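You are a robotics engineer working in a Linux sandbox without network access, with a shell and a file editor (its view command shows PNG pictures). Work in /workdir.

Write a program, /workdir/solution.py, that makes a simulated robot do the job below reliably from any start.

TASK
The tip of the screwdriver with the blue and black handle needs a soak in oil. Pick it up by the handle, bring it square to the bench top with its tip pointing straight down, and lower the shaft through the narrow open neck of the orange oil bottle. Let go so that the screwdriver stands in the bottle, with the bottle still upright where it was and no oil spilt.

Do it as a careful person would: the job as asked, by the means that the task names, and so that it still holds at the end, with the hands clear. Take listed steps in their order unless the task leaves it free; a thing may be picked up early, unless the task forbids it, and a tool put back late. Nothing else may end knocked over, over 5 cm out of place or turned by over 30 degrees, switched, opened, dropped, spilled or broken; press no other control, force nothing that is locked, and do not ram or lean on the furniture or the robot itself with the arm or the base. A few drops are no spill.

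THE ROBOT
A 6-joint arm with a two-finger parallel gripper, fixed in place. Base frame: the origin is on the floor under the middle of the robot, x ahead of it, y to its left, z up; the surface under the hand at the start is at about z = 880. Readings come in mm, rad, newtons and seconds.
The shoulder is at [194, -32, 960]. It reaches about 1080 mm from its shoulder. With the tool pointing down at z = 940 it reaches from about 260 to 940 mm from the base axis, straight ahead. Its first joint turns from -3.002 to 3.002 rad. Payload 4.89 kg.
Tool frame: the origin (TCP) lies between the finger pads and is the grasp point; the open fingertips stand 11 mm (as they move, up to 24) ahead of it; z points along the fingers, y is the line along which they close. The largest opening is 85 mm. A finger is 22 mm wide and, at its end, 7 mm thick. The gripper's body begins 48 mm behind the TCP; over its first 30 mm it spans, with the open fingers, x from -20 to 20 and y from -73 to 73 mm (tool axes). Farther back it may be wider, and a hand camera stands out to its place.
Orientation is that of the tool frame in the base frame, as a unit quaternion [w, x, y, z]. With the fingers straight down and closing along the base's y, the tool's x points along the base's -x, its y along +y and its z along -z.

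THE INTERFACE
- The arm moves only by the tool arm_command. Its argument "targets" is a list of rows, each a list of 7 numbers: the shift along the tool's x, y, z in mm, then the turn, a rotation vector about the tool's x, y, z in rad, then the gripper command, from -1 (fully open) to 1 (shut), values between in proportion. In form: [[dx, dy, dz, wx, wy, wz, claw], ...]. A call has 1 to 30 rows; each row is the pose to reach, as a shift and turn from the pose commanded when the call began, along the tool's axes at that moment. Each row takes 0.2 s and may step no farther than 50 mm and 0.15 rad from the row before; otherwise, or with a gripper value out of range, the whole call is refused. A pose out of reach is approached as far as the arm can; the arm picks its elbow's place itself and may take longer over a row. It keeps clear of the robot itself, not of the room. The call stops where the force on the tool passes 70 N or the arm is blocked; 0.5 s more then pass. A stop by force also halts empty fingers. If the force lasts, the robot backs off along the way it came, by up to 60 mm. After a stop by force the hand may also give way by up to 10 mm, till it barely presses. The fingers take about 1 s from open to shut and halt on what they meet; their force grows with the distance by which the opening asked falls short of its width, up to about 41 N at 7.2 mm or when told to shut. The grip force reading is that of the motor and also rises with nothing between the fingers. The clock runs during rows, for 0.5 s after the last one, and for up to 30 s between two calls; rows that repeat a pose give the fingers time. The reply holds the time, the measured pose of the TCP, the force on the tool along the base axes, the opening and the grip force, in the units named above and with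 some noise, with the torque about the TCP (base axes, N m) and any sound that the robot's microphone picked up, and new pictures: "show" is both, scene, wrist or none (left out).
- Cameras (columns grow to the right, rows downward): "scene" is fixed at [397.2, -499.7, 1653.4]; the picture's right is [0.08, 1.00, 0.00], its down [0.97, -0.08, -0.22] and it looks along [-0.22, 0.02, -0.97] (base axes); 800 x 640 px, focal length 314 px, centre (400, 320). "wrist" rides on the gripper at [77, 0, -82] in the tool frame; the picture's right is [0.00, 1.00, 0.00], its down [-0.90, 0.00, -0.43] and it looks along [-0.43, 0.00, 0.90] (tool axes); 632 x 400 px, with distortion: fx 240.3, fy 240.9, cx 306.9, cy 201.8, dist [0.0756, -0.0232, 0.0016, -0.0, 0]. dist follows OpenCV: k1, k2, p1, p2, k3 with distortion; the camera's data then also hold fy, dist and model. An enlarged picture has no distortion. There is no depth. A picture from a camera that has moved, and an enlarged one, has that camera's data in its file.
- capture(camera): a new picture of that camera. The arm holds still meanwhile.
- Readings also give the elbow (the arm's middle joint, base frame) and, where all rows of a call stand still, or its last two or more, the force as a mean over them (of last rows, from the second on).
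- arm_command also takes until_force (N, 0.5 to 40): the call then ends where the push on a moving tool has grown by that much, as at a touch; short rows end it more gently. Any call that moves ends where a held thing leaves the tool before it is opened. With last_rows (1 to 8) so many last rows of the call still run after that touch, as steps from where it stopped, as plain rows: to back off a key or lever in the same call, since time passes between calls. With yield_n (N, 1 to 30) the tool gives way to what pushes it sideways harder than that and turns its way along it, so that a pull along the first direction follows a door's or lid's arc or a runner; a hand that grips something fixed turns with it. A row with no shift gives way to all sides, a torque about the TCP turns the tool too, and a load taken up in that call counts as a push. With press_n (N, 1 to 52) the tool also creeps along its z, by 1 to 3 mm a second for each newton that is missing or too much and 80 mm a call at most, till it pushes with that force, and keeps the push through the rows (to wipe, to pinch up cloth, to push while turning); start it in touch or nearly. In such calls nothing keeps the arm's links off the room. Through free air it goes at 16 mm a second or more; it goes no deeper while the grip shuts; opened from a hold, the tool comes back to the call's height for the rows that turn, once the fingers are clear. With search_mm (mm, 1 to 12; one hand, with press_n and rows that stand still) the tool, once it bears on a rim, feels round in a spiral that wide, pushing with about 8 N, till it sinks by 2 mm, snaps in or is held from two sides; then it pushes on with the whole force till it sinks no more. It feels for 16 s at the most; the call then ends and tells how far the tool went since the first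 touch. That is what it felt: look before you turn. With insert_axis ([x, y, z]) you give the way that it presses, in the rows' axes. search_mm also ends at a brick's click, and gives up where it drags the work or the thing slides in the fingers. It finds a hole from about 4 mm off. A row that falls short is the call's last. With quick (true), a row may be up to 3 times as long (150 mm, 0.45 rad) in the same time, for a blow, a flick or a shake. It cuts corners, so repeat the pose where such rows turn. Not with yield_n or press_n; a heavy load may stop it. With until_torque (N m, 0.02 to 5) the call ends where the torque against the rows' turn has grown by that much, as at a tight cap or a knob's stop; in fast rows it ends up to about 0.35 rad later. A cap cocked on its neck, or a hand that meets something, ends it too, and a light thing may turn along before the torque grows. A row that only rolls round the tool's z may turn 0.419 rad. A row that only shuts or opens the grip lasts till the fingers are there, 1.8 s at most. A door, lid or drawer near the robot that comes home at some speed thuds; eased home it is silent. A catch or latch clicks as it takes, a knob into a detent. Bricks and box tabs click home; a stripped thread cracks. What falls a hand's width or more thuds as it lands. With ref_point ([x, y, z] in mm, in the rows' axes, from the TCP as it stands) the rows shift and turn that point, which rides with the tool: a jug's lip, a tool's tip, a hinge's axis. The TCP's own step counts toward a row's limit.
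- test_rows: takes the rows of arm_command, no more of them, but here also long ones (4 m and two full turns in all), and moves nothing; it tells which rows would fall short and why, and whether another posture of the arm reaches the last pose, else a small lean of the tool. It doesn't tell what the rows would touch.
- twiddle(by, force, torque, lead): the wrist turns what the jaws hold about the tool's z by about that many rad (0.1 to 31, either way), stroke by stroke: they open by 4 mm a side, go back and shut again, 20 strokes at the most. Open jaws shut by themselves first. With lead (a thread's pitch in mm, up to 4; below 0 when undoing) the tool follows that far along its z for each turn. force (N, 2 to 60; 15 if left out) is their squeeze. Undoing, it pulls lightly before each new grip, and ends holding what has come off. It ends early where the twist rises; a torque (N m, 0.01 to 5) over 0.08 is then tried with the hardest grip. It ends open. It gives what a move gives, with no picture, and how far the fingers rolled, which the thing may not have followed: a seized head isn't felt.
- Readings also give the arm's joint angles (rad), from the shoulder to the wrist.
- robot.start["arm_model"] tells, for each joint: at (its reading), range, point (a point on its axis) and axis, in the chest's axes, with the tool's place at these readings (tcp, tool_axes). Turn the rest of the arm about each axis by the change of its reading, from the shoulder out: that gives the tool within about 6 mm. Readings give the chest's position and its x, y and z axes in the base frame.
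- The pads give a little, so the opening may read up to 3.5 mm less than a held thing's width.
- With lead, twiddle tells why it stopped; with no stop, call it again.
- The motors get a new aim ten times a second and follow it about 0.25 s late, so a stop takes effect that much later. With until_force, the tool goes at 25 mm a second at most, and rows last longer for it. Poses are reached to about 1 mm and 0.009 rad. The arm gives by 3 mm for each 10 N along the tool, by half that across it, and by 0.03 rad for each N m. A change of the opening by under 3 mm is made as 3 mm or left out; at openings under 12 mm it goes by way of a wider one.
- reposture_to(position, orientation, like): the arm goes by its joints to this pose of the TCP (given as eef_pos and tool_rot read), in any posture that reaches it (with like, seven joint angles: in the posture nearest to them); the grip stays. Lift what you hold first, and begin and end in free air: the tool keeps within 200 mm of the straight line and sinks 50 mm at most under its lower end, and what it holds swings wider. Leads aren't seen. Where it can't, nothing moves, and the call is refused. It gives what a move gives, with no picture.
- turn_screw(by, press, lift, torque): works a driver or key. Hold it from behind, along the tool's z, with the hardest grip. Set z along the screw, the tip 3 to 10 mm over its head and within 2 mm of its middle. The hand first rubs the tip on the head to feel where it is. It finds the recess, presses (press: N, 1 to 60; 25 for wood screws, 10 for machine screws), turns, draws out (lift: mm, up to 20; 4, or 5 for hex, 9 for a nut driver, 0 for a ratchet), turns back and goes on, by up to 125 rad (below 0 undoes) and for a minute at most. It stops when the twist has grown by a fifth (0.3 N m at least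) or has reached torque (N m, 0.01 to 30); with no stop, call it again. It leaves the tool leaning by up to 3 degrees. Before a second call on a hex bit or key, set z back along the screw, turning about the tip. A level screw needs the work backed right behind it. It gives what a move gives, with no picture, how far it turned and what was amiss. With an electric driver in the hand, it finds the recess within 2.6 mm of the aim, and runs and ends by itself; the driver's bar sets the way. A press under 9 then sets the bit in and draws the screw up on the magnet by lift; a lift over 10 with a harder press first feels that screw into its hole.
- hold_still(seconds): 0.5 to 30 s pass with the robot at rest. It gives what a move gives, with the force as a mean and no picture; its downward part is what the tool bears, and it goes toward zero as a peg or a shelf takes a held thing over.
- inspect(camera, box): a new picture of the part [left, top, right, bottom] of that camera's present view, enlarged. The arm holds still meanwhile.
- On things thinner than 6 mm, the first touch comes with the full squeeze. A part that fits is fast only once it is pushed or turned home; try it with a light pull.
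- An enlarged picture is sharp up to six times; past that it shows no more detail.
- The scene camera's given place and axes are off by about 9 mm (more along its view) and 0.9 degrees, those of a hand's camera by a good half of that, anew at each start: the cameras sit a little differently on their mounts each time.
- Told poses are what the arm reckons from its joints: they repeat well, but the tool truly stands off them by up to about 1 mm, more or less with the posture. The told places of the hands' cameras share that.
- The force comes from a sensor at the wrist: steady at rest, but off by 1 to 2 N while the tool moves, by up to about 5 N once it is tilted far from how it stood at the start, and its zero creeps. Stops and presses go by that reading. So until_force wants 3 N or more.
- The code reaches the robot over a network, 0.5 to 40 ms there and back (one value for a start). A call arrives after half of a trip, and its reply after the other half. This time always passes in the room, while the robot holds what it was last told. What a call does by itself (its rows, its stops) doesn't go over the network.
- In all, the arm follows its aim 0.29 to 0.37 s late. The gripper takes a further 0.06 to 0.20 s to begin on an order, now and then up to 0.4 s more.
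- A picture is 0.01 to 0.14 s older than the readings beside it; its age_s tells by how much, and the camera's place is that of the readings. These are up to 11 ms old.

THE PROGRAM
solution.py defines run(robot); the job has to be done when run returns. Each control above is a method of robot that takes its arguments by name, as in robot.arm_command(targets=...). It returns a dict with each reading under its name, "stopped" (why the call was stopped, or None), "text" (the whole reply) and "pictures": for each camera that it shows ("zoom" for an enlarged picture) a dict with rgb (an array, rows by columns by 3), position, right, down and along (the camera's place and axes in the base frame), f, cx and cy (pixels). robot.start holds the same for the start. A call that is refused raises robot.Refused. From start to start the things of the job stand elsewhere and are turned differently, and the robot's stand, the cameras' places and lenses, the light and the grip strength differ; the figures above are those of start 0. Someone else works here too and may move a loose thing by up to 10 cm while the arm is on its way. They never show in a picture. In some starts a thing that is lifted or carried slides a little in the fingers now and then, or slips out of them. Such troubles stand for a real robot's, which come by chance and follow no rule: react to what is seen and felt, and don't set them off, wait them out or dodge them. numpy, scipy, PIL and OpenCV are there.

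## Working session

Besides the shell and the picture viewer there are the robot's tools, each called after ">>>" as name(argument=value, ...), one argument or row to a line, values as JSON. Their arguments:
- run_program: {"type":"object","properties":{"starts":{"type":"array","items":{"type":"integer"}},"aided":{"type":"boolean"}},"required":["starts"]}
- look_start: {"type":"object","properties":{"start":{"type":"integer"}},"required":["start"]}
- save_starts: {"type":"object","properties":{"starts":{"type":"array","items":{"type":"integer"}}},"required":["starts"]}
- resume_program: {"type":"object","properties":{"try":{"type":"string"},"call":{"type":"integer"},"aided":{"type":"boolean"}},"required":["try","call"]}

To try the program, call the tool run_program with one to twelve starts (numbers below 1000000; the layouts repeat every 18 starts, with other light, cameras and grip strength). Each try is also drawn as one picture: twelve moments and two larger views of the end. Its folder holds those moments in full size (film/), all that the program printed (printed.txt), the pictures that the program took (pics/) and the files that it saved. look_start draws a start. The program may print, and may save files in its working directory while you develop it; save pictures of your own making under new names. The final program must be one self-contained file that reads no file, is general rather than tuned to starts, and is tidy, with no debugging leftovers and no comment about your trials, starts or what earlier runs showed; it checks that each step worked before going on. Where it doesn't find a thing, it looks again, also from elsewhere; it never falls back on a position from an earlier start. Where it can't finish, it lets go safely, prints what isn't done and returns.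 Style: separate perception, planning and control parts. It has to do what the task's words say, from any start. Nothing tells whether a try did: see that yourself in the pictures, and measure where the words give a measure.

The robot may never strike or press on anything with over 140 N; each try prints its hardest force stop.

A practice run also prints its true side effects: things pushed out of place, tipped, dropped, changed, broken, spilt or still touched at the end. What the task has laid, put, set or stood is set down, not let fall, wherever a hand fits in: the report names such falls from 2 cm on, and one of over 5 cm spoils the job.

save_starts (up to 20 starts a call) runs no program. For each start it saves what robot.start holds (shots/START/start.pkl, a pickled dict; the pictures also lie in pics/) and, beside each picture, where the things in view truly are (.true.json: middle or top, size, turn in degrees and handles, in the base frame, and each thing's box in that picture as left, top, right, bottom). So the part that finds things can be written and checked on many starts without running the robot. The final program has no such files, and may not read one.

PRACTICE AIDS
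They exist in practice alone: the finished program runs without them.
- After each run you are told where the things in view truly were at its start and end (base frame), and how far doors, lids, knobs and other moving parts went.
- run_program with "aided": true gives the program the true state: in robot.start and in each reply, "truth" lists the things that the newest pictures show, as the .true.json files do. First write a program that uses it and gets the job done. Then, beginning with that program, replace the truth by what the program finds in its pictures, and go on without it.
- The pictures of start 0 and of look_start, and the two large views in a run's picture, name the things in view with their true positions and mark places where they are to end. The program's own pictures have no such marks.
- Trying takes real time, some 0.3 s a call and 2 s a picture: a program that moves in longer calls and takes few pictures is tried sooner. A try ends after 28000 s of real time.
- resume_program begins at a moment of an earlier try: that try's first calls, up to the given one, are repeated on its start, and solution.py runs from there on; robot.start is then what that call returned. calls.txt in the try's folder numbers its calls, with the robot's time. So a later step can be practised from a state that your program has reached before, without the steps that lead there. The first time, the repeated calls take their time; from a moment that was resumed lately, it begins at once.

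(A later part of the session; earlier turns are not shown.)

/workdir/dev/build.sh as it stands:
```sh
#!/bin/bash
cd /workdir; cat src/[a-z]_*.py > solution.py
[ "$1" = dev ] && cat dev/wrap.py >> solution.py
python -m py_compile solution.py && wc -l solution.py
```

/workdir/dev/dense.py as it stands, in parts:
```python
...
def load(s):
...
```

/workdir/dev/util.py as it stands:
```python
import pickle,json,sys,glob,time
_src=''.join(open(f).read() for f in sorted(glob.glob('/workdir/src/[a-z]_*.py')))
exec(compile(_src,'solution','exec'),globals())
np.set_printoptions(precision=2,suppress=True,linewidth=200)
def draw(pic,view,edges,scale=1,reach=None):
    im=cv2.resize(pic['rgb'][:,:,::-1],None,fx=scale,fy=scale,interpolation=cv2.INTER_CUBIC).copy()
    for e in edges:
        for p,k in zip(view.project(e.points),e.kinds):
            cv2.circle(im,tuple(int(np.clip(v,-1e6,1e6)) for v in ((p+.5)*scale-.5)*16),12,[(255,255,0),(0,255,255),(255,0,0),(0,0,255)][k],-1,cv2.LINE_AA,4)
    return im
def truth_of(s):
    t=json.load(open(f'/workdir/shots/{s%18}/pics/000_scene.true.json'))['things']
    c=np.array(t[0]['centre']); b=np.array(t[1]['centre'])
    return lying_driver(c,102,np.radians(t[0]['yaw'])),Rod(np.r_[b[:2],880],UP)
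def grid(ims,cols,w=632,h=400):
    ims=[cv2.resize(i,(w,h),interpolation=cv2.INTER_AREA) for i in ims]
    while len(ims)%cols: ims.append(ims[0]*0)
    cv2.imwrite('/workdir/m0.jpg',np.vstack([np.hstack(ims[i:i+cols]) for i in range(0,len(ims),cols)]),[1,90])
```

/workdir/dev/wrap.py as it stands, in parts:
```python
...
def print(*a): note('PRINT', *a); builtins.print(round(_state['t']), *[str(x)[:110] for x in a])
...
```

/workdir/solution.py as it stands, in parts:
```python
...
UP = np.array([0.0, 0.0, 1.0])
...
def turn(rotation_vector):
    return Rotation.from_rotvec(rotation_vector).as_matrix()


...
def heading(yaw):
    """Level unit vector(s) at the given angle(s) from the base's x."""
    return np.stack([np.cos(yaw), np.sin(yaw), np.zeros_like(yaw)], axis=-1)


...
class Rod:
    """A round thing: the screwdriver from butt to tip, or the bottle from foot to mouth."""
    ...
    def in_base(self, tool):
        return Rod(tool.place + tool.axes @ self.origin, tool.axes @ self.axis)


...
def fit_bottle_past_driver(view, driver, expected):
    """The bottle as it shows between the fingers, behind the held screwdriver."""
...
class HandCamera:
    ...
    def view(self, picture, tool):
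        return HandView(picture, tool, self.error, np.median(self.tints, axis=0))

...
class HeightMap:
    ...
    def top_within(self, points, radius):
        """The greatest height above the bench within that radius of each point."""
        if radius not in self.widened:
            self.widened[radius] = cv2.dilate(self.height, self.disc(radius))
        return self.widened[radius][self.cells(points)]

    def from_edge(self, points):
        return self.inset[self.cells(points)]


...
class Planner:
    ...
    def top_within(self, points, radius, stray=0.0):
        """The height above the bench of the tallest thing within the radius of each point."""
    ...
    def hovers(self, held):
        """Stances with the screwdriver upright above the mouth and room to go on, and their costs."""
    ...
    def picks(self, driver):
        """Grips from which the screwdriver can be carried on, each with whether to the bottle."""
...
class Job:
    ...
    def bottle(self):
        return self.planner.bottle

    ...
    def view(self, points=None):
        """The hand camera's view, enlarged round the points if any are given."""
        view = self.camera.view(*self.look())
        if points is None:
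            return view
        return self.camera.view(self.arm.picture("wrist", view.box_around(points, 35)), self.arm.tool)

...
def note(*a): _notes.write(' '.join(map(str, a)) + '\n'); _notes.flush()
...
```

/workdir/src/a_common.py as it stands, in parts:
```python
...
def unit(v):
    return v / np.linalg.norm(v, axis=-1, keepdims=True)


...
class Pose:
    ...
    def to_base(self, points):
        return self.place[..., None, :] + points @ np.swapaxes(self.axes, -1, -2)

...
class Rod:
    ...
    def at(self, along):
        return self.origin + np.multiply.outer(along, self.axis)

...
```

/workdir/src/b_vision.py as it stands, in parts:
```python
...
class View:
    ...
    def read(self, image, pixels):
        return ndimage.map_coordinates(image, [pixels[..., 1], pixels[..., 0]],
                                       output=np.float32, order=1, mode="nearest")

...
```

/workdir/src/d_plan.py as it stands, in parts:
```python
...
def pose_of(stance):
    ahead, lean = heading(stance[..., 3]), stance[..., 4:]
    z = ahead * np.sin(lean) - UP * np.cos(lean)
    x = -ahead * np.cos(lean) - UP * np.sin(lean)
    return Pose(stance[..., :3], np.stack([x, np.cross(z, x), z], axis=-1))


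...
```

```bash
cd /workdir && cat > dev/brief.sh <<'E'
#!/bin/bash
for d in "$@"; do echo "== $d"; grep -E "^ pick|lay_down|PRINT| sight|lower_in |Traceback|fit_standing" $d/notes.txt | uniq | cut -c1-190 | sed 's/(array.*tip-mouth/tip-mouth/'; done
E
chmod +x dev/brief.sh; dev/brief.sh runs/020_start{36,37,38,39,41,43,46}
```

```text
== runs/020_start36
 pick (15, 62, 10, False, True) 0.04s
 pick (15, 62, 10, False, True) 0.06s
PRINT Starting over: the screwdriver slipped out of the fingers.
 pick (0, 62, 10, True, False) 0.13s
 pick (0, 62, 10, True, False) 0.18s
lay_down
 pick (15, 62, 10, False, True) 0.03s
 pick (15, 62, 10, False, True) 0.06s
PRINT Starting over: the screwdriver slipped out of the fingers.
 pick (0, 62, 10, False, False) 0.12s
 pick (0, 62, 10, False, False) 0.16s
lay_down
 pick (15, 62, 10, False, True) 0.04s
 pick (15, 62, 10, False, True) 0.05s
 sight True held [ 5.3 -1.7 10. ] [18.8 -0.2] tip-mouth [ 0.3 -3.7 26.5] tilt 0.3 bottle [ 505.4 -298.1  880. ] [507.0, -299.0, 927.0] 0.14s
  lower_in True
     fit_standing_driver 0.91
PRINT The screwdriver stands in the bottle.
== runs/020_start37
 pick (12, 62, 10, True, False) 0.13s
 pick (0, 62, 10, False, False) 0.18s
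 pick (15, 62, 10, False, True) 0.06s
 sight True held [ 5.1  0.2 12.6] [22. -1.] tip-mouth [ 8.4  6.8 26.3] tilt 3.6 bottle [ 428.2 -251.6  880. ] [427.0, -253.0, 927.0] 0.12s
 sight True held [ 4.6  0.7 12.5] [21.9 -1.2] tip-mouth [-0.1  1.  23.8] tilt 0.1 bottle [ 428.5 -251.8  880. ] [427.0, -253.0, 927.0] 0.13s
  lower_in True
     fit_standing_driver 0.89
PRINT The screwdriver stands in the bottle.
== runs/020_start38
 pick (0, 62, 10, True, False) 0.13s
 pick (0, 62, 10, True, False) 0.17s
lay_down
 pick (15, 62, 10, False, True) 0.03s
 pick (15, 62, 10, False, True) 0.04s
 sight True held [ 5.1 -0.2 10.9] [18.6 -0.1] tip-mouth [ 0.3  0.1 24.6] tilt 0.2 bottle [587.8  70.6 880. ] [588.0, 69.0, 927.0] 0.13s
  lower_in True
     fit_standing_driver 0.92
PRINT The screwdriver stands in the bottle.
== runs/020_start39
 pick (15, 62, 10, False, True) 0.03s
 pick (15, 62, 10, False, True) 0.05s
 sight True held [ 5.6  0.1 10.8] [26.7  0.8] tip-mouth [  4.8 -24.1  27.8] tilt 8.3 bottle [ 519.9 -308.1  880. ] [519.0, -310.0, 927.0] 0.12s
 sight True held [ 5.9  0.3 10.7] [26.7  1.3] tip-mouth [-3.   1.6 23.8] tilt 0.8 bottle [ 520.5 -310.3  880. ] [519.0, -310.0, 927.0] 0.13s
  lower_in True
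     fit_standing_driver 0.87
PRINT The screwdriver stands in the bottle.
== runs/020_start41
 pick (15, 62, 10, False, True) 0.03s
 pick (15, 62, 10, False, True) 0.05s
PRINT Starting over: the screwdriver slipped out of the fingers.
 pick (12, 62, 0, True, False) 0.14s
 pick (-25, 62, 0, False, False) 0.22s
 pick (-25, 62, 0, False, False) 0.20s
lay_down
 pick (15, 62, 10, False, True) 0.03s
 pick (15, 62, 10, False, True) 0.05s
 sight True held [ 5.2  0.  11.8] [18.9  0.1] tip-mouth [ 1.5 -3.3 25.9] tilt 0.3 bottle [ 591.8 -329.7  880. ] [591.0, -329.0, 927.0] 0.14s
  lower_in True
     fit_standing_driver 0.95
PRINT The screwdriver stands in the bottle.
== runs/020_start43
 pick (15, 62, 10, False, True) 0.08s
 pick (15, 62, 10, False, True) 0.10s
 sight True held [ 5.4  0.7 13.2] [19.  -1.3] tip-mouth [ 0.  -8.3 25.3] tilt 1.3 bottle [ 326.2 -243.4  880. ] [330.0, -245.0, 927.0] 0.12s
 sight True held [ 5.2  1.  13.8] [18.9 -1.4] tip-mouth [-2.2  1.6 23.6] tilt 0.4 bottle [ 326.8 -243.5  880. ] [330.0, -245.0, 927.0] 0.11s
  lower_in True
     fit_standing_driver 0.78
PRINT The screwdriver stands in the bottle.
== runs/020_start46
 pick (20, 62, 10, False, True) 0.06s
 pick (20, 62, 10, False, True) 0.07s
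 sight True held [ 6.8  0.2 10.3] [23.1 -2.3] tip-mouth [ 0.6  5.2 25.9] tilt 2.5 bottle [ 635.3 -141.   880. ] [634.0, -140.0, 927.0] 0.13s
 sight True held [6.9 0.5 9.8] [23.2 -2.5] tip-mouth [ 1.4 -1.3 24.1] tilt 0.4 bottle [ 634.5 -140.1  880. ] [634.0, -140.0, 927.0] 0.12s
  lower_in True
     fit_standing_driver 0.94
PRINT The screwdriver stands in the bottle.
```

```bash
cd /workdir && cat > dev/moved.py <<'E'
import pickle,sys,glob,numpy as np
for d in sorted(glob.glob(sys.argv[1] if len(sys.argv)>1 else 'runs/0*')):
    try: st,log=pickle.load(open(d+'/trace.pkl','rb'))
    except Exception as e: continue
    last={t['name']:np.array(t['centre']) for t in st.get('truth') or []};held=False;out=[];quiet=False
    for name,kw,r in log:
        if not isinstance(r,dict) or 'opening' not in r and 'truth' not in r: continue
        if name=='arm_command' and kw['targets'][-1][6]>0.9: last.pop('cross screwdriver',None); held=True
        if name=='arm_command' and kw['targets'][-1][6]<0.9 and held: held=False; last.pop('cross screwdriver',None)
        for t in r.get('truth') or []:
            c=np.array(t['centre'])
            if t['name'] in last and np.linalg.norm(c-last[t['name']])>4 and not(held and t['name']=='cross screwdriver'): out.append((r.get('t'),t['name'],last[t['name']].tolist(),c.tolist()))
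            last[t['name']]=c
    if out: print(d,out[:4])
E
python dev/moved.py 2>&1 | cut -c1-400; python dev/maps.py 020_start41:4 020_start41:5 020_start36:4 020_start36:10 020_start38:1 020_start37:1
```

```text
runs/013_start12 [(44.3, 'cross screwdriver', [361.0, -249.0, 986.0], [356.0, -247.0, 986.0])]
runs/013_start17 [(34.3, 'cross screwdriver', [488.0, -266.0, 986.0], [483.0, -267.0, 986.0])]
runs/013_start8 [(37.6, 'cross screwdriver', [731.0, -153.0, 986.0], [732.0, -147.0, 986.0]), (38.9, 'cross screwdriver', [732.0, -147.0, 986.0], [730.0, -143.0, 985.0])]
runs/016_start5 [(64.3, 'cross screwdriver', [597.0, -325.0, 986.0], [597.0, -320.0, 986.0])]
runs/020_start39 [(52.5, 'cross screwdriver', [521.0, -298.0, 985.0], [517.0, -297.0, 985.0])]
```

View /workdir/m0.jpg

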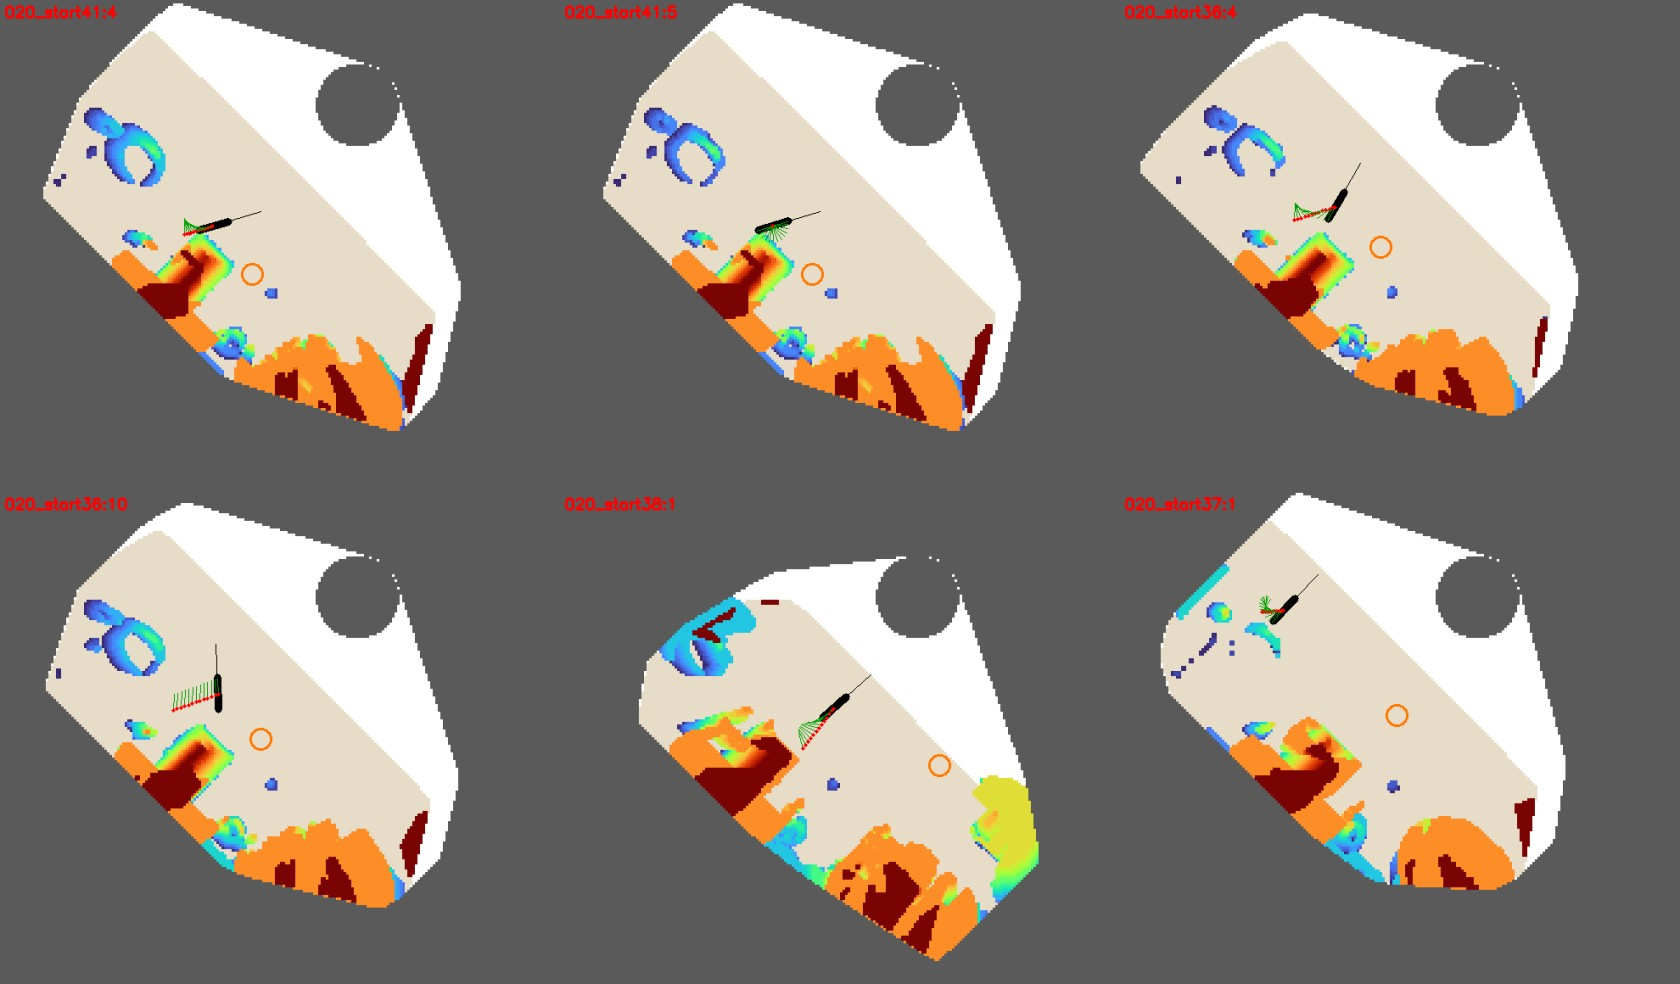

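```bash
cd /workdir && cat > dev/inject.py <<'E'

# ---- development only: act as if a thing had been moved, by spoiling the belief ----
_inj = {}
def _offset(lo, hi):
    rng = _inj['rng']; return heading(rng.uniform(0, 6.28)) * rng.uniform(lo, hi)
def _before(name, fn):
    f = getattr(Job, name)
    def g(self, *a, **k):
        if 'rng' not in _inj: _inj['rng'] = np.random.default_rng(int(self.arm.robot.start['pictures']['wrist']['rgb'].sum()))
        fn(self); return f(self, *a, **k)
    setattr(Job, name, g)
def _move_bottle(job):
    if 'b' in _inj: return
    _inj['b'] = 1
    for _ in range(30):
        old = job.bottle; job.planner.bottle = Rod(old.origin + _offset(30, 100), UP)
        if job.planner.heights.top_within(job.bottle.origin[None], 40)[0] < 10 and job.planner.heights.from_edge(job.bottle.origin) > 35 and len(job.planner.hovers(job.held)[0]):
            note('PRINT INJECT bottle', job.bottle.origin - old.origin); return
        job.planner.bottle = old
def _move_driver(job):
    if 'd' in _inj: return
    _inj['d'] = 1
    for _ in range(30):
        d = _offset(30, 100); new = Rod(job.driver.origin + d, turn(UP * _inj['rng'].uniform(-.4, .4)) @ job.driver.axis)
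        if any(job.planner.picks(new)): job.driver = new; note('PRINT INJECT driver', d); return
def _peek(job):
    if job.arm.holding:
        v = job.view(); d = job.held.in_base(job.arm.tool); b, s = fit_bottle_past_driver(v, d, job.bottle)
        note('PRINT PEEK', round(s, 2), b.origin - job.bottle.origin, round(fit_bottle_past_driver(v, d, Rod(job.bottle.origin + _offset(30, 60), UP))[1], 2))
_before('carry_to_bottle', _move_bottle); _before('approach', _move_driver); _before('let_go', _peek)
E
bash dev/build.sh dev; cat dev/inject.py >> solution.py; python -m py_compile solution.py
```

```text
1509 solution.py
```

>>> run_program(
  starts=[48,49,50,51,52,53,54,55,56,57],
  aided=true,
)

```text
start 48: the program ran to its end; ended at 73 s after 62 calls; force stops 0; side effects: none; picture: runs/021_start48/film.png
truly, at the start (base frame, mm): cross screwdriver middle [49.0, -564.0, 895.0], turned 109.0 degrees; oil bottle middle [368.0, -249.0, 927.0], turned -106.0 degrees; safety goggles middle [189.0, -726.0, 917.0], turned -135.0 degrees
truly, at the end (base frame, mm): cross screwdriver middle [358.0, -248.0, 986.0], turned -69.0 degrees; oil bottle middle [368.0, -249.0, 927.0], turned -106.0 degrees; nozzle cap middle [615.0, -304.0, 899.0], turned -45.0 degrees; 6 mm hex key middle [580.0, -195.0, 883.0], turned 125.0 degrees; spares bin middle [557.0, -556.0, 942.0], turned -135.0 degrees; 5 mm hex key middle [627.0, -156.0, 883.0], turned 125.0 degrees; safety goggles middle [189.0, -726.0, 917.0], turned -135.0 degrees
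72 The screwdriver stands in the bottle.

start 49: the program ran to its end; ended at 82 s after 76 calls; force stops 0; side effects: none; picture: runs/021_start49/film.png
truly, at the start (base frame, mm): cross screwdriver middle [226.0, -435.0, 895.0], turned 145.0 degrees; oil bottle middle [412.0, -196.0, 927.0], turned 165.0 degrees; safety goggles middle [224.0, -761.0, 917.0], turned -135.0 degrees
truly, at the end (base frame, mm): cross screwdriver middle [403.0, -194.0, 986.0], turned -83.0 degrees; oil bottle middle [412.0, -196.0, 927.0], turned 165.0 degrees; nozzle cap middle [651.0, -339.0, 899.0], turned -45.0 degrees; 6 mm hex key middle [650.0, -125.0, 883.0], turned 125.0 degrees
22 Starting over: the screwdriver is no longer where it lay.
82 The screwdriver stands in the bottle.

start 50: the program ran to its end; ended at 149 s after 140 calls; force stops 0; side effects: none; picture: runs/021_start50/film.png
truly, at the start (base frame, mm): cross screwdriver middle [165.0, -483.0, 895.0], turned -22.0 degrees; oil bottle middle [315.0, -289.0, 927.0], turned 19.0 degrees
truly, at the end (base frame, mm): cross screwdriver middle [306.0, -289.0, 986.0], turned -58.0 degrees; oil bottle middle [315.0, -288.0, 927.0], turned 19.0 degrees; safety goggles middle [189.0, -726.0, 917.0], turned -135.0 degrees; spares bin middle [556.0, -556.0, 942.0], turned -135.0 degrees; nozzle cap middle [615.0, -304.0, 899.0], turned -45.0 degrees; 6 mm hex key middle [501.0, -117.0, 883.0], turned 125.0 degrees; tape measure middle [443.0, -726.0, 913.0], turned -125.0 degrees
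45 Starting over: the bottle is no longer where it stood.
149 The screwdriver stands in the bottle.

start 51: the program ran to its end; ended at 154 s after 164 calls; force stops 0; side effects: none; picture: runs/021_start51/film.png
truly, at the start (base frame, mm): cross screwdriver middle [195.0, -428.0, 895.0], turned -30.0 degrees; oil bottle middle [443.0, -273.0, 927.0], turned 118.0 degrees
truly, at the end (base frame, mm): cross screwdriver middle [452.0, -279.0, 986.0], turned 94.0 degrees; oil bottle middle [443.0, -273.0, 927.0], turned 118.0 degrees; nozzle cap middle [615.0, -304.0, 899.0], turned -45.0 degrees; 6 mm hex key middle [675.0, -29.0, 883.0], turned 125.0 degrees; oil can middle [769.0, -400.0, 973.0], turned -105.0 degrees; spares bin middle [557.0, -556.0, 942.0], turned -135.0 degrees; 5 mm hex key middle [722.0, 11.0, 883.0], turned 125.0 degrees; bench grinder plug middle [890.0, -437.0, 1080.0], turned -135.0 degrees; bench grinder cord middle [909.0, -358.0, 919.0]; bench grinder wheels middle [938.0, -118.0, 1005.0], turned to 0.0 degrees (shut 0.0, open 180.0)
truly, parts that move: bench grinder wheels turns from 0 (shut) to 180 (open) degrees: 0 at the start, 0 to 0 on the way, 0 at the end
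50 Starting over: the screwdriver slipped out of the fingers.
154 The screwdriver stands in the bottle.

start 52: the program ran to its end; ended at 156 s after 136 calls; force stops 0; side effects: none; picture: runs/021_start52/film.png
truly, at the start (base frame, mm): cross screwdriver middle [43.0, -629.0, 895.0], turned -81.0 degrees; oil bottle middle [481.0, -365.0, 927.0], turned 22.0 degrees; safety goggles middle [260.0, -726.0, 917.0], turned -135.0 degrees; insulating tape middle [142.0, -848.0, 889.0], turned -45.0 degrees
truly, at the end (base frame, mm): cross screwdriver middle [471.0, -365.0, 986.0], turned -59.0 degrees; oil bottle middle [481.0, -365.0, 927.0], turned 22.0 degrees; spares bin middle [627.0, -556.0, 942.0], turned -135.0 degrees; nozzle cap middle [686.0, -304.0, 899.0], turned -45.0 degrees; tape measure middle [514.0, -726.0, 913.0], turned -125.0 degrees; safety goggles middle [260.0, -726.0, 917.0], turned -135.0 degrees; 6 mm hex key middle [592.0, -183.0, 883.0], turned 125.0 degrees; 5 mm hex key middle [639.0, -144.0, 883.0], turned 125.0 degrees; oil can middle [840.0, -400.0, 973.0], turned -105.0 degrees
46 Starting over: no route is in reach.
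156 The screwdriver stands in the bottle.

start 53: the program ran to its end; ended at 292 s after 274 calls; force stops 1, the hardest at 94 N; side effects: oil bottle tipped; spilled 84 ml or g; oil bottle was pushed out of place; something was spilt; picture: runs/021_start53/film.png
truly, at the start (base frame, mm): cross screwdriver middle [223.0, -448.0, 895.0], turned -95.0 degrees; oil bottle middle [491.0, -262.0, 927.0], turned 108.0 degrees; nozzle cap middle [651.0, -269.0, 899.0], turned -45.0 degrees; 6 mm hex key middle [702.0, -2.0, 883.0], turned 125.0 degrees
truly, at the end (base frame, mm): cross screwdriver middle [497.0, -157.0, 888.0], turned 52.0 degrees; oil bottle middle [497.0, -254.0, 912.0], turned 137.0 degrees
truly, parts that move: bench grinder wheels turns from 0 (shut) to 180 (open) degrees: 0 at the start, 0 to 0 on the way, 0 at the end
39 Starting over: the bottle is no longer where it stood.
92 Starting over: the fingertips didn't come down on the bench beside the handle.
139 Starting over: the fingertips didn't come down on the bench beside the handle.
168 Starting over: the fingertips didn't come down on the bench beside the handle.
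199 Starting over: the fingertips didn't come down on the bench beside the handle.
229 Starting over: the fingertips didn't come down on the bench beside the handle.
259 Starting over: the fingertips didn't come down on the bench beside the handle.
288 Starting over: the fingertips didn't come down on the bench beside the handle.
292 Not done: the screwdriver doesn't stand in the bottle; too many attempts failed.

start 54: the program ran to its end; ended at 107 s after 94 calls; force stops 0; side effects: none; picture: runs/021_start54/film.png
truly, at the start (base frame, mm): cross screwdriver middle [328.0, -517.0, 895.0], turned 119.0 degrees; oil bottle middle [507.0, -299.0, 927.0], turned 129.0 degrees; spares bin middle [592.0, -521.0, 942.0], turned -135.0 degrees; nozzle cap middle [651.0, -268.0, 899.0], turned -45.0 degrees
truly, at the end (base frame, mm): cross screwdriver middle [498.0, -295.0, 986.0], turned -86.0 degrees; oil bottle middle [507.0, -299.0, 927.0], turned 129.0 degrees; spares bin middle [592.0, -521.0, 942.0], turned -135.0 degrees; nozzle cap middle [651.0, -268.0, 899.0], turned -45.0 degrees; 6 mm hex key middle [600.0, -145.0, 883.0], turned 125.0 degrees; tape measure middle [479.0, -690.0, 913.0], turned -125.0 degrees; 5 mm hex key middle [647.0, -105.0, 883.0], turned 125.0 degrees; oil can middle [804.0, -365.0, 973.0], turned -105.0 degrees; safety goggles middle [224.0, -691.0, 917.0], turned -135.0 degrees; 4 mm hex key middle [695.0, -67.0, 882.0], turned 125.0 degrees
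39 Starting over: the bottle is no longer where it stood.
107 The screwdriver stands in the bottle.

start 55: the program ran to its end; ended at 158 s after 133 calls; force stops 0; side effects: none; picture: runs/021_start55/film.png
truly, at the start (base frame, mm): cross screwdriver middle [61.0, -574.0, 895.0], turned 137.0 degrees; oil bottle middle [427.0, -253.0, 927.0], turned 151.0 degrees
truly, at the end (base frame, mm): cross screwdriver middle [418.0, -253.0, 986.0], turned -63.0 degrees; oil bottle middle [427.0, -253.0, 927.0], turned 151.0 degrees; spares bin middle [592.0, -521.0, 942.0], turned -135.0 degrees; nozzle cap middle [651.0, -268.0, 899.0], turned -45.0 degrees; 6 mm hex key middle [606.0, -150.0, 883.0], turned 125.0 degrees; safety goggles middle [224.0, -691.0, 917.0], turned -135.0 degrees; tape measure middle [479.0, -690.0, 913.0], turned -125.0 degrees; 5 mm hex key middle [653.0, -111.0, 883.0], turned 125.0 degrees
truly, parts that move: bench grinder switch turns from -7 (shut) to 7 (open) degrees: -7 at the start, -7 to -7 on the way, -7 at the end; bench grinder wheels turns from 0 (shut) to 180 (open) degrees: 0 at the start, 0 to 0 on the way, 0 at the end
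87 Starting over: the bottle is no longer where it stood.
158 The screwdriver stands in the bottle.

start 56: the program ran to its end; ended at 148 s after 120 calls; force stops 0; side effects: none; picture: runs/021_start56/film.png
truly, at the start (base frame, mm): cross screwdriver middle [373.0, -224.0, 895.0], turned 132.0 degrees; oil bottle middle [588.0, 69.0, 927.0], turned -72.0 degrees; nozzle cap middle [651.0, -268.0, 899.0], turned -45.0 degrees; 6 mm hex key middle [701.0, -3.0, 883.0], turned 125.0 degrees; 5 mm hex key middle [748.0, 36.0, 883.0], turned 125.0 degrees
truly, at the end (base frame, mm): cross screwdriver middle [581.0, 61.0, 986.0], turned -33.0 degrees; oil bottle middle [588.0, 69.0, 927.0], turned -72.0 degrees; 6 mm hex key middle [701.0, -3.0, 883.0], turned 125.0 degrees; 5 mm hex key middle [748.0, 36.0, 883.0], turned 125.0 degrees; 4 mm hex key middle [796.0, 75.0, 882.0], turned 125.0 degrees; nozzle cap middle [651.0, -268.0, 899.0], turned -45.0 degrees; bench grinder wheels middle [974.0, -82.0, 1005.0], turned to 0.0 degrees (shut 0.0, open 180.0); vice jaw middle [779.0, 310.0, 950.0], slid to -0.0 (shut 0.0, open 80.0); vice screw bar middle [726.0, 363.0, 926.0], turned to -0.0 degrees (shut 0.0, open 200.0); oil can middle [804.0, -365.0, 973.0], turned -105.0 degrees
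truly, parts that move: bench grinder wheels turns from 0 (shut) to 180 (open) degrees: 0 at the start, 0 to 0 on the way, 0 at the end; vice jaw slides from 0 (shut) to 80 (open) mm: -0 at the start, -0 to -0 on the way, -0 at the end; vice screw bar turns from 0 (shut) to 200 (open) degrees: -0 at the start, -0 to -0 on the way, -0 at the end
42 Starting over: the screwdriver slipped out of the fingers.
85 Starting over: the screwdriver slipped out of the fingers.
148 The screwdriver stands in the bottle.

start 57: the program ran to its end; ended at 104 s after 94 calls; force stops 0; side effects: none; picture: runs/021_start57/film.png
truly, at the start (base frame, mm): cross screwdriver middle [404.0, -162.0, 895.0], turned 100.0 degrees; oil bottle middle [519.0, -310.0, 927.0], turned 134.0 degrees
truly, at the end (base frame, mm): cross screwdriver middle [526.0, -304.0, 986.0], turned 170.0 degrees; oil bottle middle [519.0, -310.0, 927.0], turned 134.0 degrees; 6 mm hex key middle [682.0, -21.0, 883.0], turned 125.0 degrees; spares bin middle [592.0, -521.0, 942.0], turned -135.0 degrees; oil can middle [804.0, -365.0, 973.0], turned -105.0 degrees; 5 mm hex key middle [729.0, 18.0, 883.0], turned 125.0 degrees; left workbench drawer middle [728.0, -60.0, 741.0], slid to 0.0 (shut 0.0, open 385.0); 4 mm hex key middle [777.0, 56.0, 882.0], turned 125.0 degrees
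truly, parts that move: left workbench drawer slides from 0 (shut) to 385 (open) mm: 0 at the start, 0 to 0 on the way, 0 at the end; right workbench drawer slides from 0 (shut) to 385 (open) mm: 0 at the start, 0 to 0 on the way, 0 at the end; bench grinder switch turns from -7 (shut) to 7 (open) degrees: -7 at the start, -7 to -7 on the way, -7 at the end; bench grinder wheels turns from 0 (shut) to 180 (open) degrees: 0 at the start, 0 to 0 on the way, 0 at the end
39 Starting over: the bottle is no longer where it stood.
104 The screwdriver stands in the bottle.
```

```bash
cd /workdir && sed -n '/^grasp/,$p' runs/021_start53/notes.txt | cut -c1-230 | head -60; grep -hE "PEEK" runs/021_*/notes.txt
```

```text
grasp
   #42 t=29.4 rows=4 [228.8, -392.4, 946.3] open 62.4 F [-0.1, -0.6, 1.2]  
   #44 t=33.0 rows=16 [229.5, -392.4, 900.0] open 62.4 F [-0.1, -0.3, 1.4] stopped in row 15: the force on the tool changed by as much as was ask 
   #45 t=33.8 rows=1 [229.6, -392.1, 905.4] open 62.4 F [-0.2, -0.3, 0.4]  
   #47 t=35.4 rows=2 [229.6, -392.1, 905.4] open 33.6 F [-0.5, -0.1, 0.3]  
PRINT INJECT bottle [16.5 49.8  0. ]
  routes_to_bottle 8 (array([ 229.6, -392.1,  936.5,   -1.7,    0.3]), array([ 503.6, -221.8, 1156.3,    4.2,   -1.2]), 'zmax', np.float64(1156.0)) 0.02s
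   #50 t=38.6 rows=13 [503.5, -222.3, 1156.5] open 33.6 F [-0.8, -3.0, -3.5]  
insert
     fit_held_driver 0.8
     fit_bottle_past_driver 0.03
PRINT Starting over: the bottle is no longer where it stood.
clear_hand
lay_down
  routes_to_free_spot 25 (array([ 503.5, -222.3, 1156.5,   -2.1,   -1.2]), array([ 263.5, -382.3,  931.1,   -2.1,    0.3]), 'zmax', np.float64(1156.0)) 0.11s
   #57 t=41.9 rows=12 [328.8, -389.3, 1001.5] open 26.7 F [-0.1, -1.4, -1.0] stopped in row 12: the force on the tool passed its limit at 94 N (the 
   #58 t=46.1 rows=18 [506.2, -220.3, 1152.8] open 26.0 F [-0.8, -3.1, -3.5]  
   #59 t=52.7 rows=30 [506.5, -220.2, 1063.3] open 26.0 F [-0.3, -2.8, -3.2]  
   #60 t=59.3 rows=30 [506.5, -220.4, 972.7] open 26.0 F [-0.5, -2.6, -1.3]  
   #61 t=61.6 rows=26 [506.0, -220.6, 953.0] open 26.0 F [-1.1, -3.1, -1.2] stopped in row 9: the force on the tool changed by as much as was aske 
   #62 t=62.4 rows=1 [506.0, -220.4, 955.4] open 26.0 F [-0.6, -2.7, -3.4]  
   #63 t=63.6 rows=1 [506.1, -220.4, 955.3] open 42.4 F [-0.6, -2.8, -3.1]  
   #64 t=64.8 rows=1 [506.1, -220.3, 955.2] open 62.4 F [-0.4, -3.0, -3.1]  
   #65 t=67.0 rows=8 [505.4, -218.5, 1309.5] open 62.4 F [-0.8, -2.9, -2.9]  
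   #66 t=68.2 rows=1 [505.3, -218.3, 1309.8] open 85.3 F [-0.5, -2.8, -2.6]  
survey
   #71 t=71.5 rows=11 [477.7, -95.6, 1309.8] open 85.3 F [0.7, 0.1, 0.0]  
   #75 t=72.9 rows=4 [440.1, -211.0, 1310.1] open 85.3 F [0.6, 0.6, 0.4]  
   #79 t=74.5 rows=4 [404.8, -327.3, 1309.6] open 85.3 F [0.6, 0.5, 0.6]  
 take_in mount [-0.5  0.1  3.2] [-0.3  0.3 -0. ] driver (array([ 464.3, -202.8,  894.6]), 55) ([[464.0, -203.0, 895.0]], 55.0, 173) bottle [ 487.3 -256.2  880.1] [497.0, -252.0, 913.0]
   #84 t=79.1 rows=11 [548.6, -464.3, 1310.2] open 85.3 F [-0.2, -0.3, 0.3]  
   #88 t=80.5 rows=4 [616.1, -305.8, 1309.7] open 85.3 F [-0.8, -0.6, -0.1]  
   #92 t=82.1 rows=4 [674.3, -140.2, 1310.4] open 85.3 F [-0.7, -0.6, 0.4]  
 take_in mount [-0.5  0.1  3.2] [-0.3  0.3 -0. ] driver (array([ 464.3, -202.8,  894.6]), 55) ([[464.0, -203.0, 895.0]], 55.0, 173) bottle [ 487.3 -256.2  880.1] [497.0, -252.0, 913.0]
approach
 pick (-25, 48, -8, False, False) 0.13s
   #96 t=86.5 rows=1 [674.3, -140.5, 1310.4] open 48.4 F [-0.7, -0.5, 0.4]  
   #98 t=88.7 rows=8 [465.8, -201.4, 1036.3] open 48.4 F [0.6, -0.2, 1.4]  
 take_in mount [-0.5  0.1  3.2] [-0.3  0.3 -0. ] driver (array([ 464.4, -202. ,  893.5]), 55) ([[464.0, -203.0, 895.0]], 55.0, 173) bottle None [497.0, -252.0, 913.0]
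 pick (-25, 48, -8, False, False) 0.17s
grasp
   #102 t=91.4 rows=4 [464.5, -201.2, 947.2] open 48.0 F [-0.5, 0.9, 4.1]  
   #104 t=92.4 rows=16 [464.1, -201.6, 947.5] open 48.0 F [-0.2, 0.7, 2.3] stopped in row 2: the force on the tool changed by as much as was aske 
PRINT Starting over: the fingertips didn't come down on the bench beside the handle.
clear_hand
   #105 t=94.8 rows=9 [463.4, -202.9, 1309.3] open 48.4 F [0.5, -0.5, 1.0]  
   #106 t=96.2 rows=1 [463.4, -203.0, 1309.1] open 85.3 F [0.5, -0.3, 1.3]  
survey
   #111 t=100.4 rows=15 [479.1, -96.8, 1310.3] open 85.3 F [0.6, -0.6, 0.1]  
   #115 t=101.8 rows=4 [439.2, -211.6, 1310.7] open 85.3 F [0.4, 0.2, 0.5]  
   #119 t=103.4 rows=4 [402.4, -326.7, 1309.7] open 85.3 F [0.7, 0.3, 0.7]  
 take_in mount [-0.5  0.1  3.2] [-0.3  0.3 -0. ] driver (array([ 464.5, -203.4,  894.5]), 55) ([[464.0, -203.0, 895.0]], 55.0, 173) bottle [ 486.  -253.7  880.2] [495.0, -251.0, 912.0]
   #124 t=108.0 rows=11 [547.9, -462.3, 1310.9] open 85.3 F [-0.6, 0.0, 0.5]  
   #128 t=109.6 rows=4 [615.2, -305.6, 1310.1] open 85.3 F [-0.5, -0.6, 0.4]  
   #132 t=111.2 rows=4 [675.2, -139.2, 1309.4] open 85.3 F [-0.7, -0.8, 0.2]  
 take_in mount [-0.5  0.1  3.2] [-0.3  0.3 -0. ] driver (array([ 464.5, -203.4,  894.5]), 55) ([[464.0, -203.0, 895.0]], 55.0, 173) bottle [ 486.  -253.7  880.2] [495.0, -251.0, 912.0]
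   test_rows would fall short: ro (row 15: the arm would meet the robot's body; short by 45.0 mm and 0.0
   test_rows would fall short: ro (row 17: the arm would meet the robot's body; short by 46.0 mm and 0.0
   test_rows would fall short: ro (row 15: the arm would meet the robot's body; short by 45.0 mm and 0.1
   test_rows would fall short: ro (row 17: the arm would meet the robot's body; short by 37.0 mm and 0.0
PRINT PEEK 0.86 [ 0.5  0.5 -0.6] 0.16
PRINT PEEK 0.72 [ 0.9  0.6 -0.5] 0.28
PRINT PEEK 0.87 [-0.1  0.3 -0.8] 0.05
PRINT PEEK 0.82 [-0.4  0.2 -0.7] 0.08
PRINT PEEK 0.78 [ 0.7  0.  -0.4] 0.25
PRINT PEEK 0.84 [ 0.4  0.9 -0.4] 0.11
PRINT PEEK 0.88 [ 0.6  1.2 -0.7] 0.17
PRINT PEEK 0.87 [-0.3  0.4 -0.8] 0.14
PRINT PEEK 0.89 [ 0.1 -0.6 -0.4] 0.53
```

View /workdir/runs/021_start53/film.png

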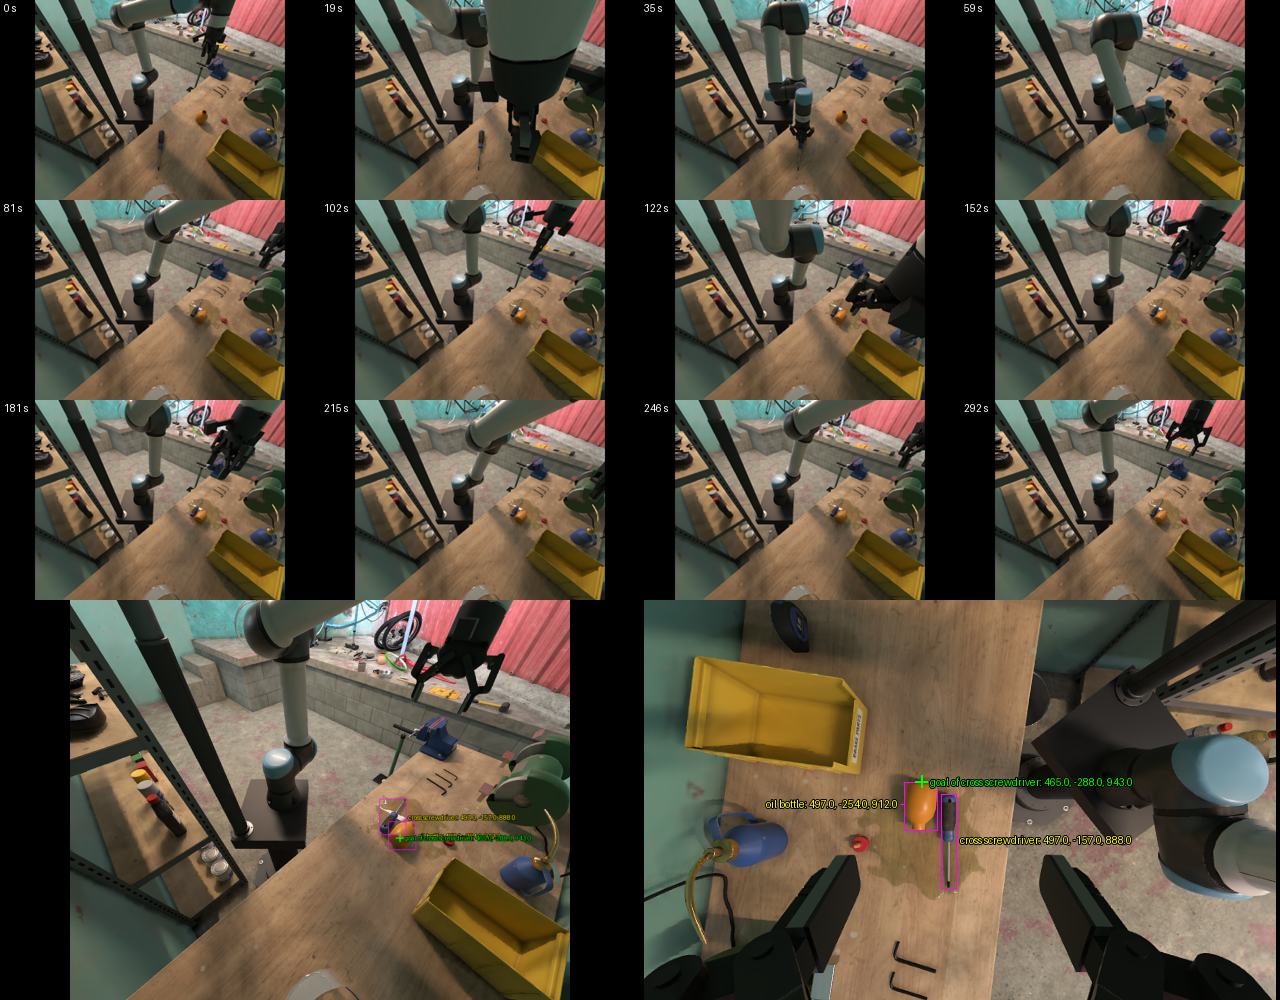

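```bash
cd /workdir && cat dev/util.py && cat > dev/t15.py <<'E'
exec(open('dev/util.py').read())
ims=[]
for s in (53,54,55,57,50):
    st,L=pickle.load(open(f'runs/021_start{s}/trace.pkl','rb'))
    for i,(n,kw,r) in enumerate(L):
        if n=='capture' and kw['camera']=='scene' and L[i-2][0]=='inspect':
            ims+=[L[i-1][2]['pictures']['wrist']['rgb'][...,::-1].copy(), r['pictures']['scene']['rgb'][...,::-1].copy()]; break
grid(ims,4,440,300)
st,L=pickle.load(open(f'runs/021_start53/trace.pkl','rb'))
for i,(n,kw,r) in enumerate(L):
    if n=='arm_command' and '94 N' in (r['stopped'] or ''):
        print(r['text']); route=L[i-1][2]; 
        held=Rod(np.array([48.,0,-4]),unit(np.array([-np.cos(.324),0,np.sin(.324)])))
        tip=pose_of(route).to_base(held.at(np.array([204.])))[:,0]
        np.set_printoptions(precision=2,suppress=True); print(np.hstack([route,tip])[::2]); print(np.array(kw['targets']))
E
python dev/t15.py
```

```text
import pickle,json,sys,glob,time
_src=''.join(open(f).read() for f in sorted(glob.glob('/workdir/src/[a-z]_*.py')))
exec(compile(_src,'solution','exec'),globals())
np.set_printoptions(precision=2,suppress=True,linewidth=200)
def draw(pic,view,edges,scale=1,reach=None):
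    im=cv2.resize(pic['rgb'][:,:,::-1],None,fx=scale,fy=scale,interpolation=cv2.INTER_CUBIC).copy()
    for e in edges:
        for p,k in zip(view.project(e.points),e.kinds):
            cv2.circle(im,tuple(int(np.clip(v,-1e6,1e6)) for v in ((p+.5)*scale-.5)*16),12,[(255,255,0),(0,255,255),(255,0,0),(0,0,255)][k],-1,cv2.LINE_AA,4)
    return im
def truth_of(s):
    t=json.load(open(f'/workdir/shots/{s%18}/pics/000_scene.true.json'))['things']
    c=np.array(t[0]['centre']); b=np.array(t[1]['centre'])
    return lying_driver(c,102,np.radians(t[0]['yaw'])),Rod(np.r_[b[:2],880],UP)
def grid(ims,cols,w=632,h=400):
    ims=[cv2.resize(i,(w,h),interpolation=cv2.INTER_AREA) for i in ims]
    while len(ims)%cols: ims.append(ims[0]*0)
    cv2.imwrite('/workdir/m0.jpg',np.vstack([np.hstack(ims[i:i+cols]) for i in range(0,len(ims),cols)]),[1,90])
t: 41.9
eef_pos: [328.8, -389.3, 1001.5]
tool_rot: [0.015, 0.864, 0.503, 0.019]
force: [-0.1, -1.4, -1.0]
torque: [0.13, -0.02, 0.03]
opening: 26.7
grip_force: 22.3
joint angles: [-1.278, -0.047, 0.0, 1.991, 1.965, 1.527, 0.812]
elbow: [61.1, 21.1, 1385.0]
joints allow a turn about the tool's z of: [2.094, -3.84]
chest position: [0.1, -0.3, 960.1]
chest axes: [[1.0, 0.0, -0.0001], [0.0, 1.0, 0.0003], [0.0001, -0.0003, 1.0]]
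stops so far: 1, the hardest at 94 N
stopped in row 12: the force on the tool passed its limit at 94 N (the readings are from after the stop); the commanded pose is now the measured one
[[ 503.5  -222.3  1156.5    -2.09   -1.23  508.05 -214.33  999.12]
 [ 496.72 -241.84 1142.15   -2.09   -1.15  494.6  -245.55  984.56]
 [ 489.71 -261.05 1124.15   -2.09   -1.06  480.94 -276.41  967.5 ]
 [ 482.27 -279.6  1088.15   -2.09   -0.98  466.89 -306.5   933.58]
 [ 474.19 -297.19 1063.     -2.09   -0.89  452.31 -335.42  911.63]
 [ 465.29 -313.55 1059.37   -2.09   -0.81  437.06 -362.83  912.31]
 [ 455.41 -328.45 1054.64   -2.09   -0.72  421.04 -388.42  912.96]
 [ 444.43 -341.69 1048.85   -2.09   -0.63  404.16 -411.92  913.58]
 [ 432.26 -353.16 1042.05   -2.09   -0.55  386.38 -433.12  914.17]
 [ 418.86 -362.77 1034.27   -2.09   -0.46  367.69 -451.89  914.73]
 [ 404.21 -370.51 1025.59   -2.09   -0.38  348.13 -468.13  915.24]
 [ 388.35 -376.43 1016.05   -2.09   -0.29  327.75 -481.83  915.7 ]
 [ 371.33 -380.62 1005.74   -2.09   -0.21  306.66 -493.04  916.12]
 [ 353.28 -383.26  994.72   -2.09   -0.12  285.   -501.87  916.48]
 [ 334.32 -384.53  983.07   -2.09   -0.04  262.93 -508.47  916.79]
 [ 314.63 -384.71  970.89   -2.09    0.05  240.64 -513.08  917.05]
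 [ 294.4  -384.08  958.26   -2.09    0.13  218.35 -515.93  917.24]
 [ 273.84 -382.95  945.26   -2.09    0.22  196.28 -517.33  917.38]
 [ 263.5  -382.3   931.1    -2.09    0.26  185.4  -517.58  909.86]]
[[ -22.99    5.28  -22.1    -0.     -0.12   -0.      1.  ]
 [ -63.62    8.81  -30.75   -0.     -0.21   -0.      1.  ]
 [-105.89   11.3   -38.16   -0.     -0.3    -0.      1.  ]
 [-125.64   12.21  -62.54   -0.     -0.44   -0.      1.  ]
 [-142.54    9.14  -85.81   -0.     -0.57   -0.      1.  ]
 [-161.08    1.42 -106.03   -0.     -0.71   -0.      1.  ]
 [-181.05  -11.26 -123.12   -0.     -0.84   -0.      1.  ]
 [-202.23  -28.81 -137.18   -0.     -0.98    0.      1.  ]
 [-224.45  -50.8  -148.53   -0.     -1.11    0.      1.  ]
 [-247.54  -76.39 -157.65   -0.     -1.25    0.      1.  ]
 [-271.37 -104.44 -165.21   -0.01   -1.38    0.      1.  ]
 [-298.62 -128.49 -168.28   -0.01   -1.49    0.      1.  ]]
```

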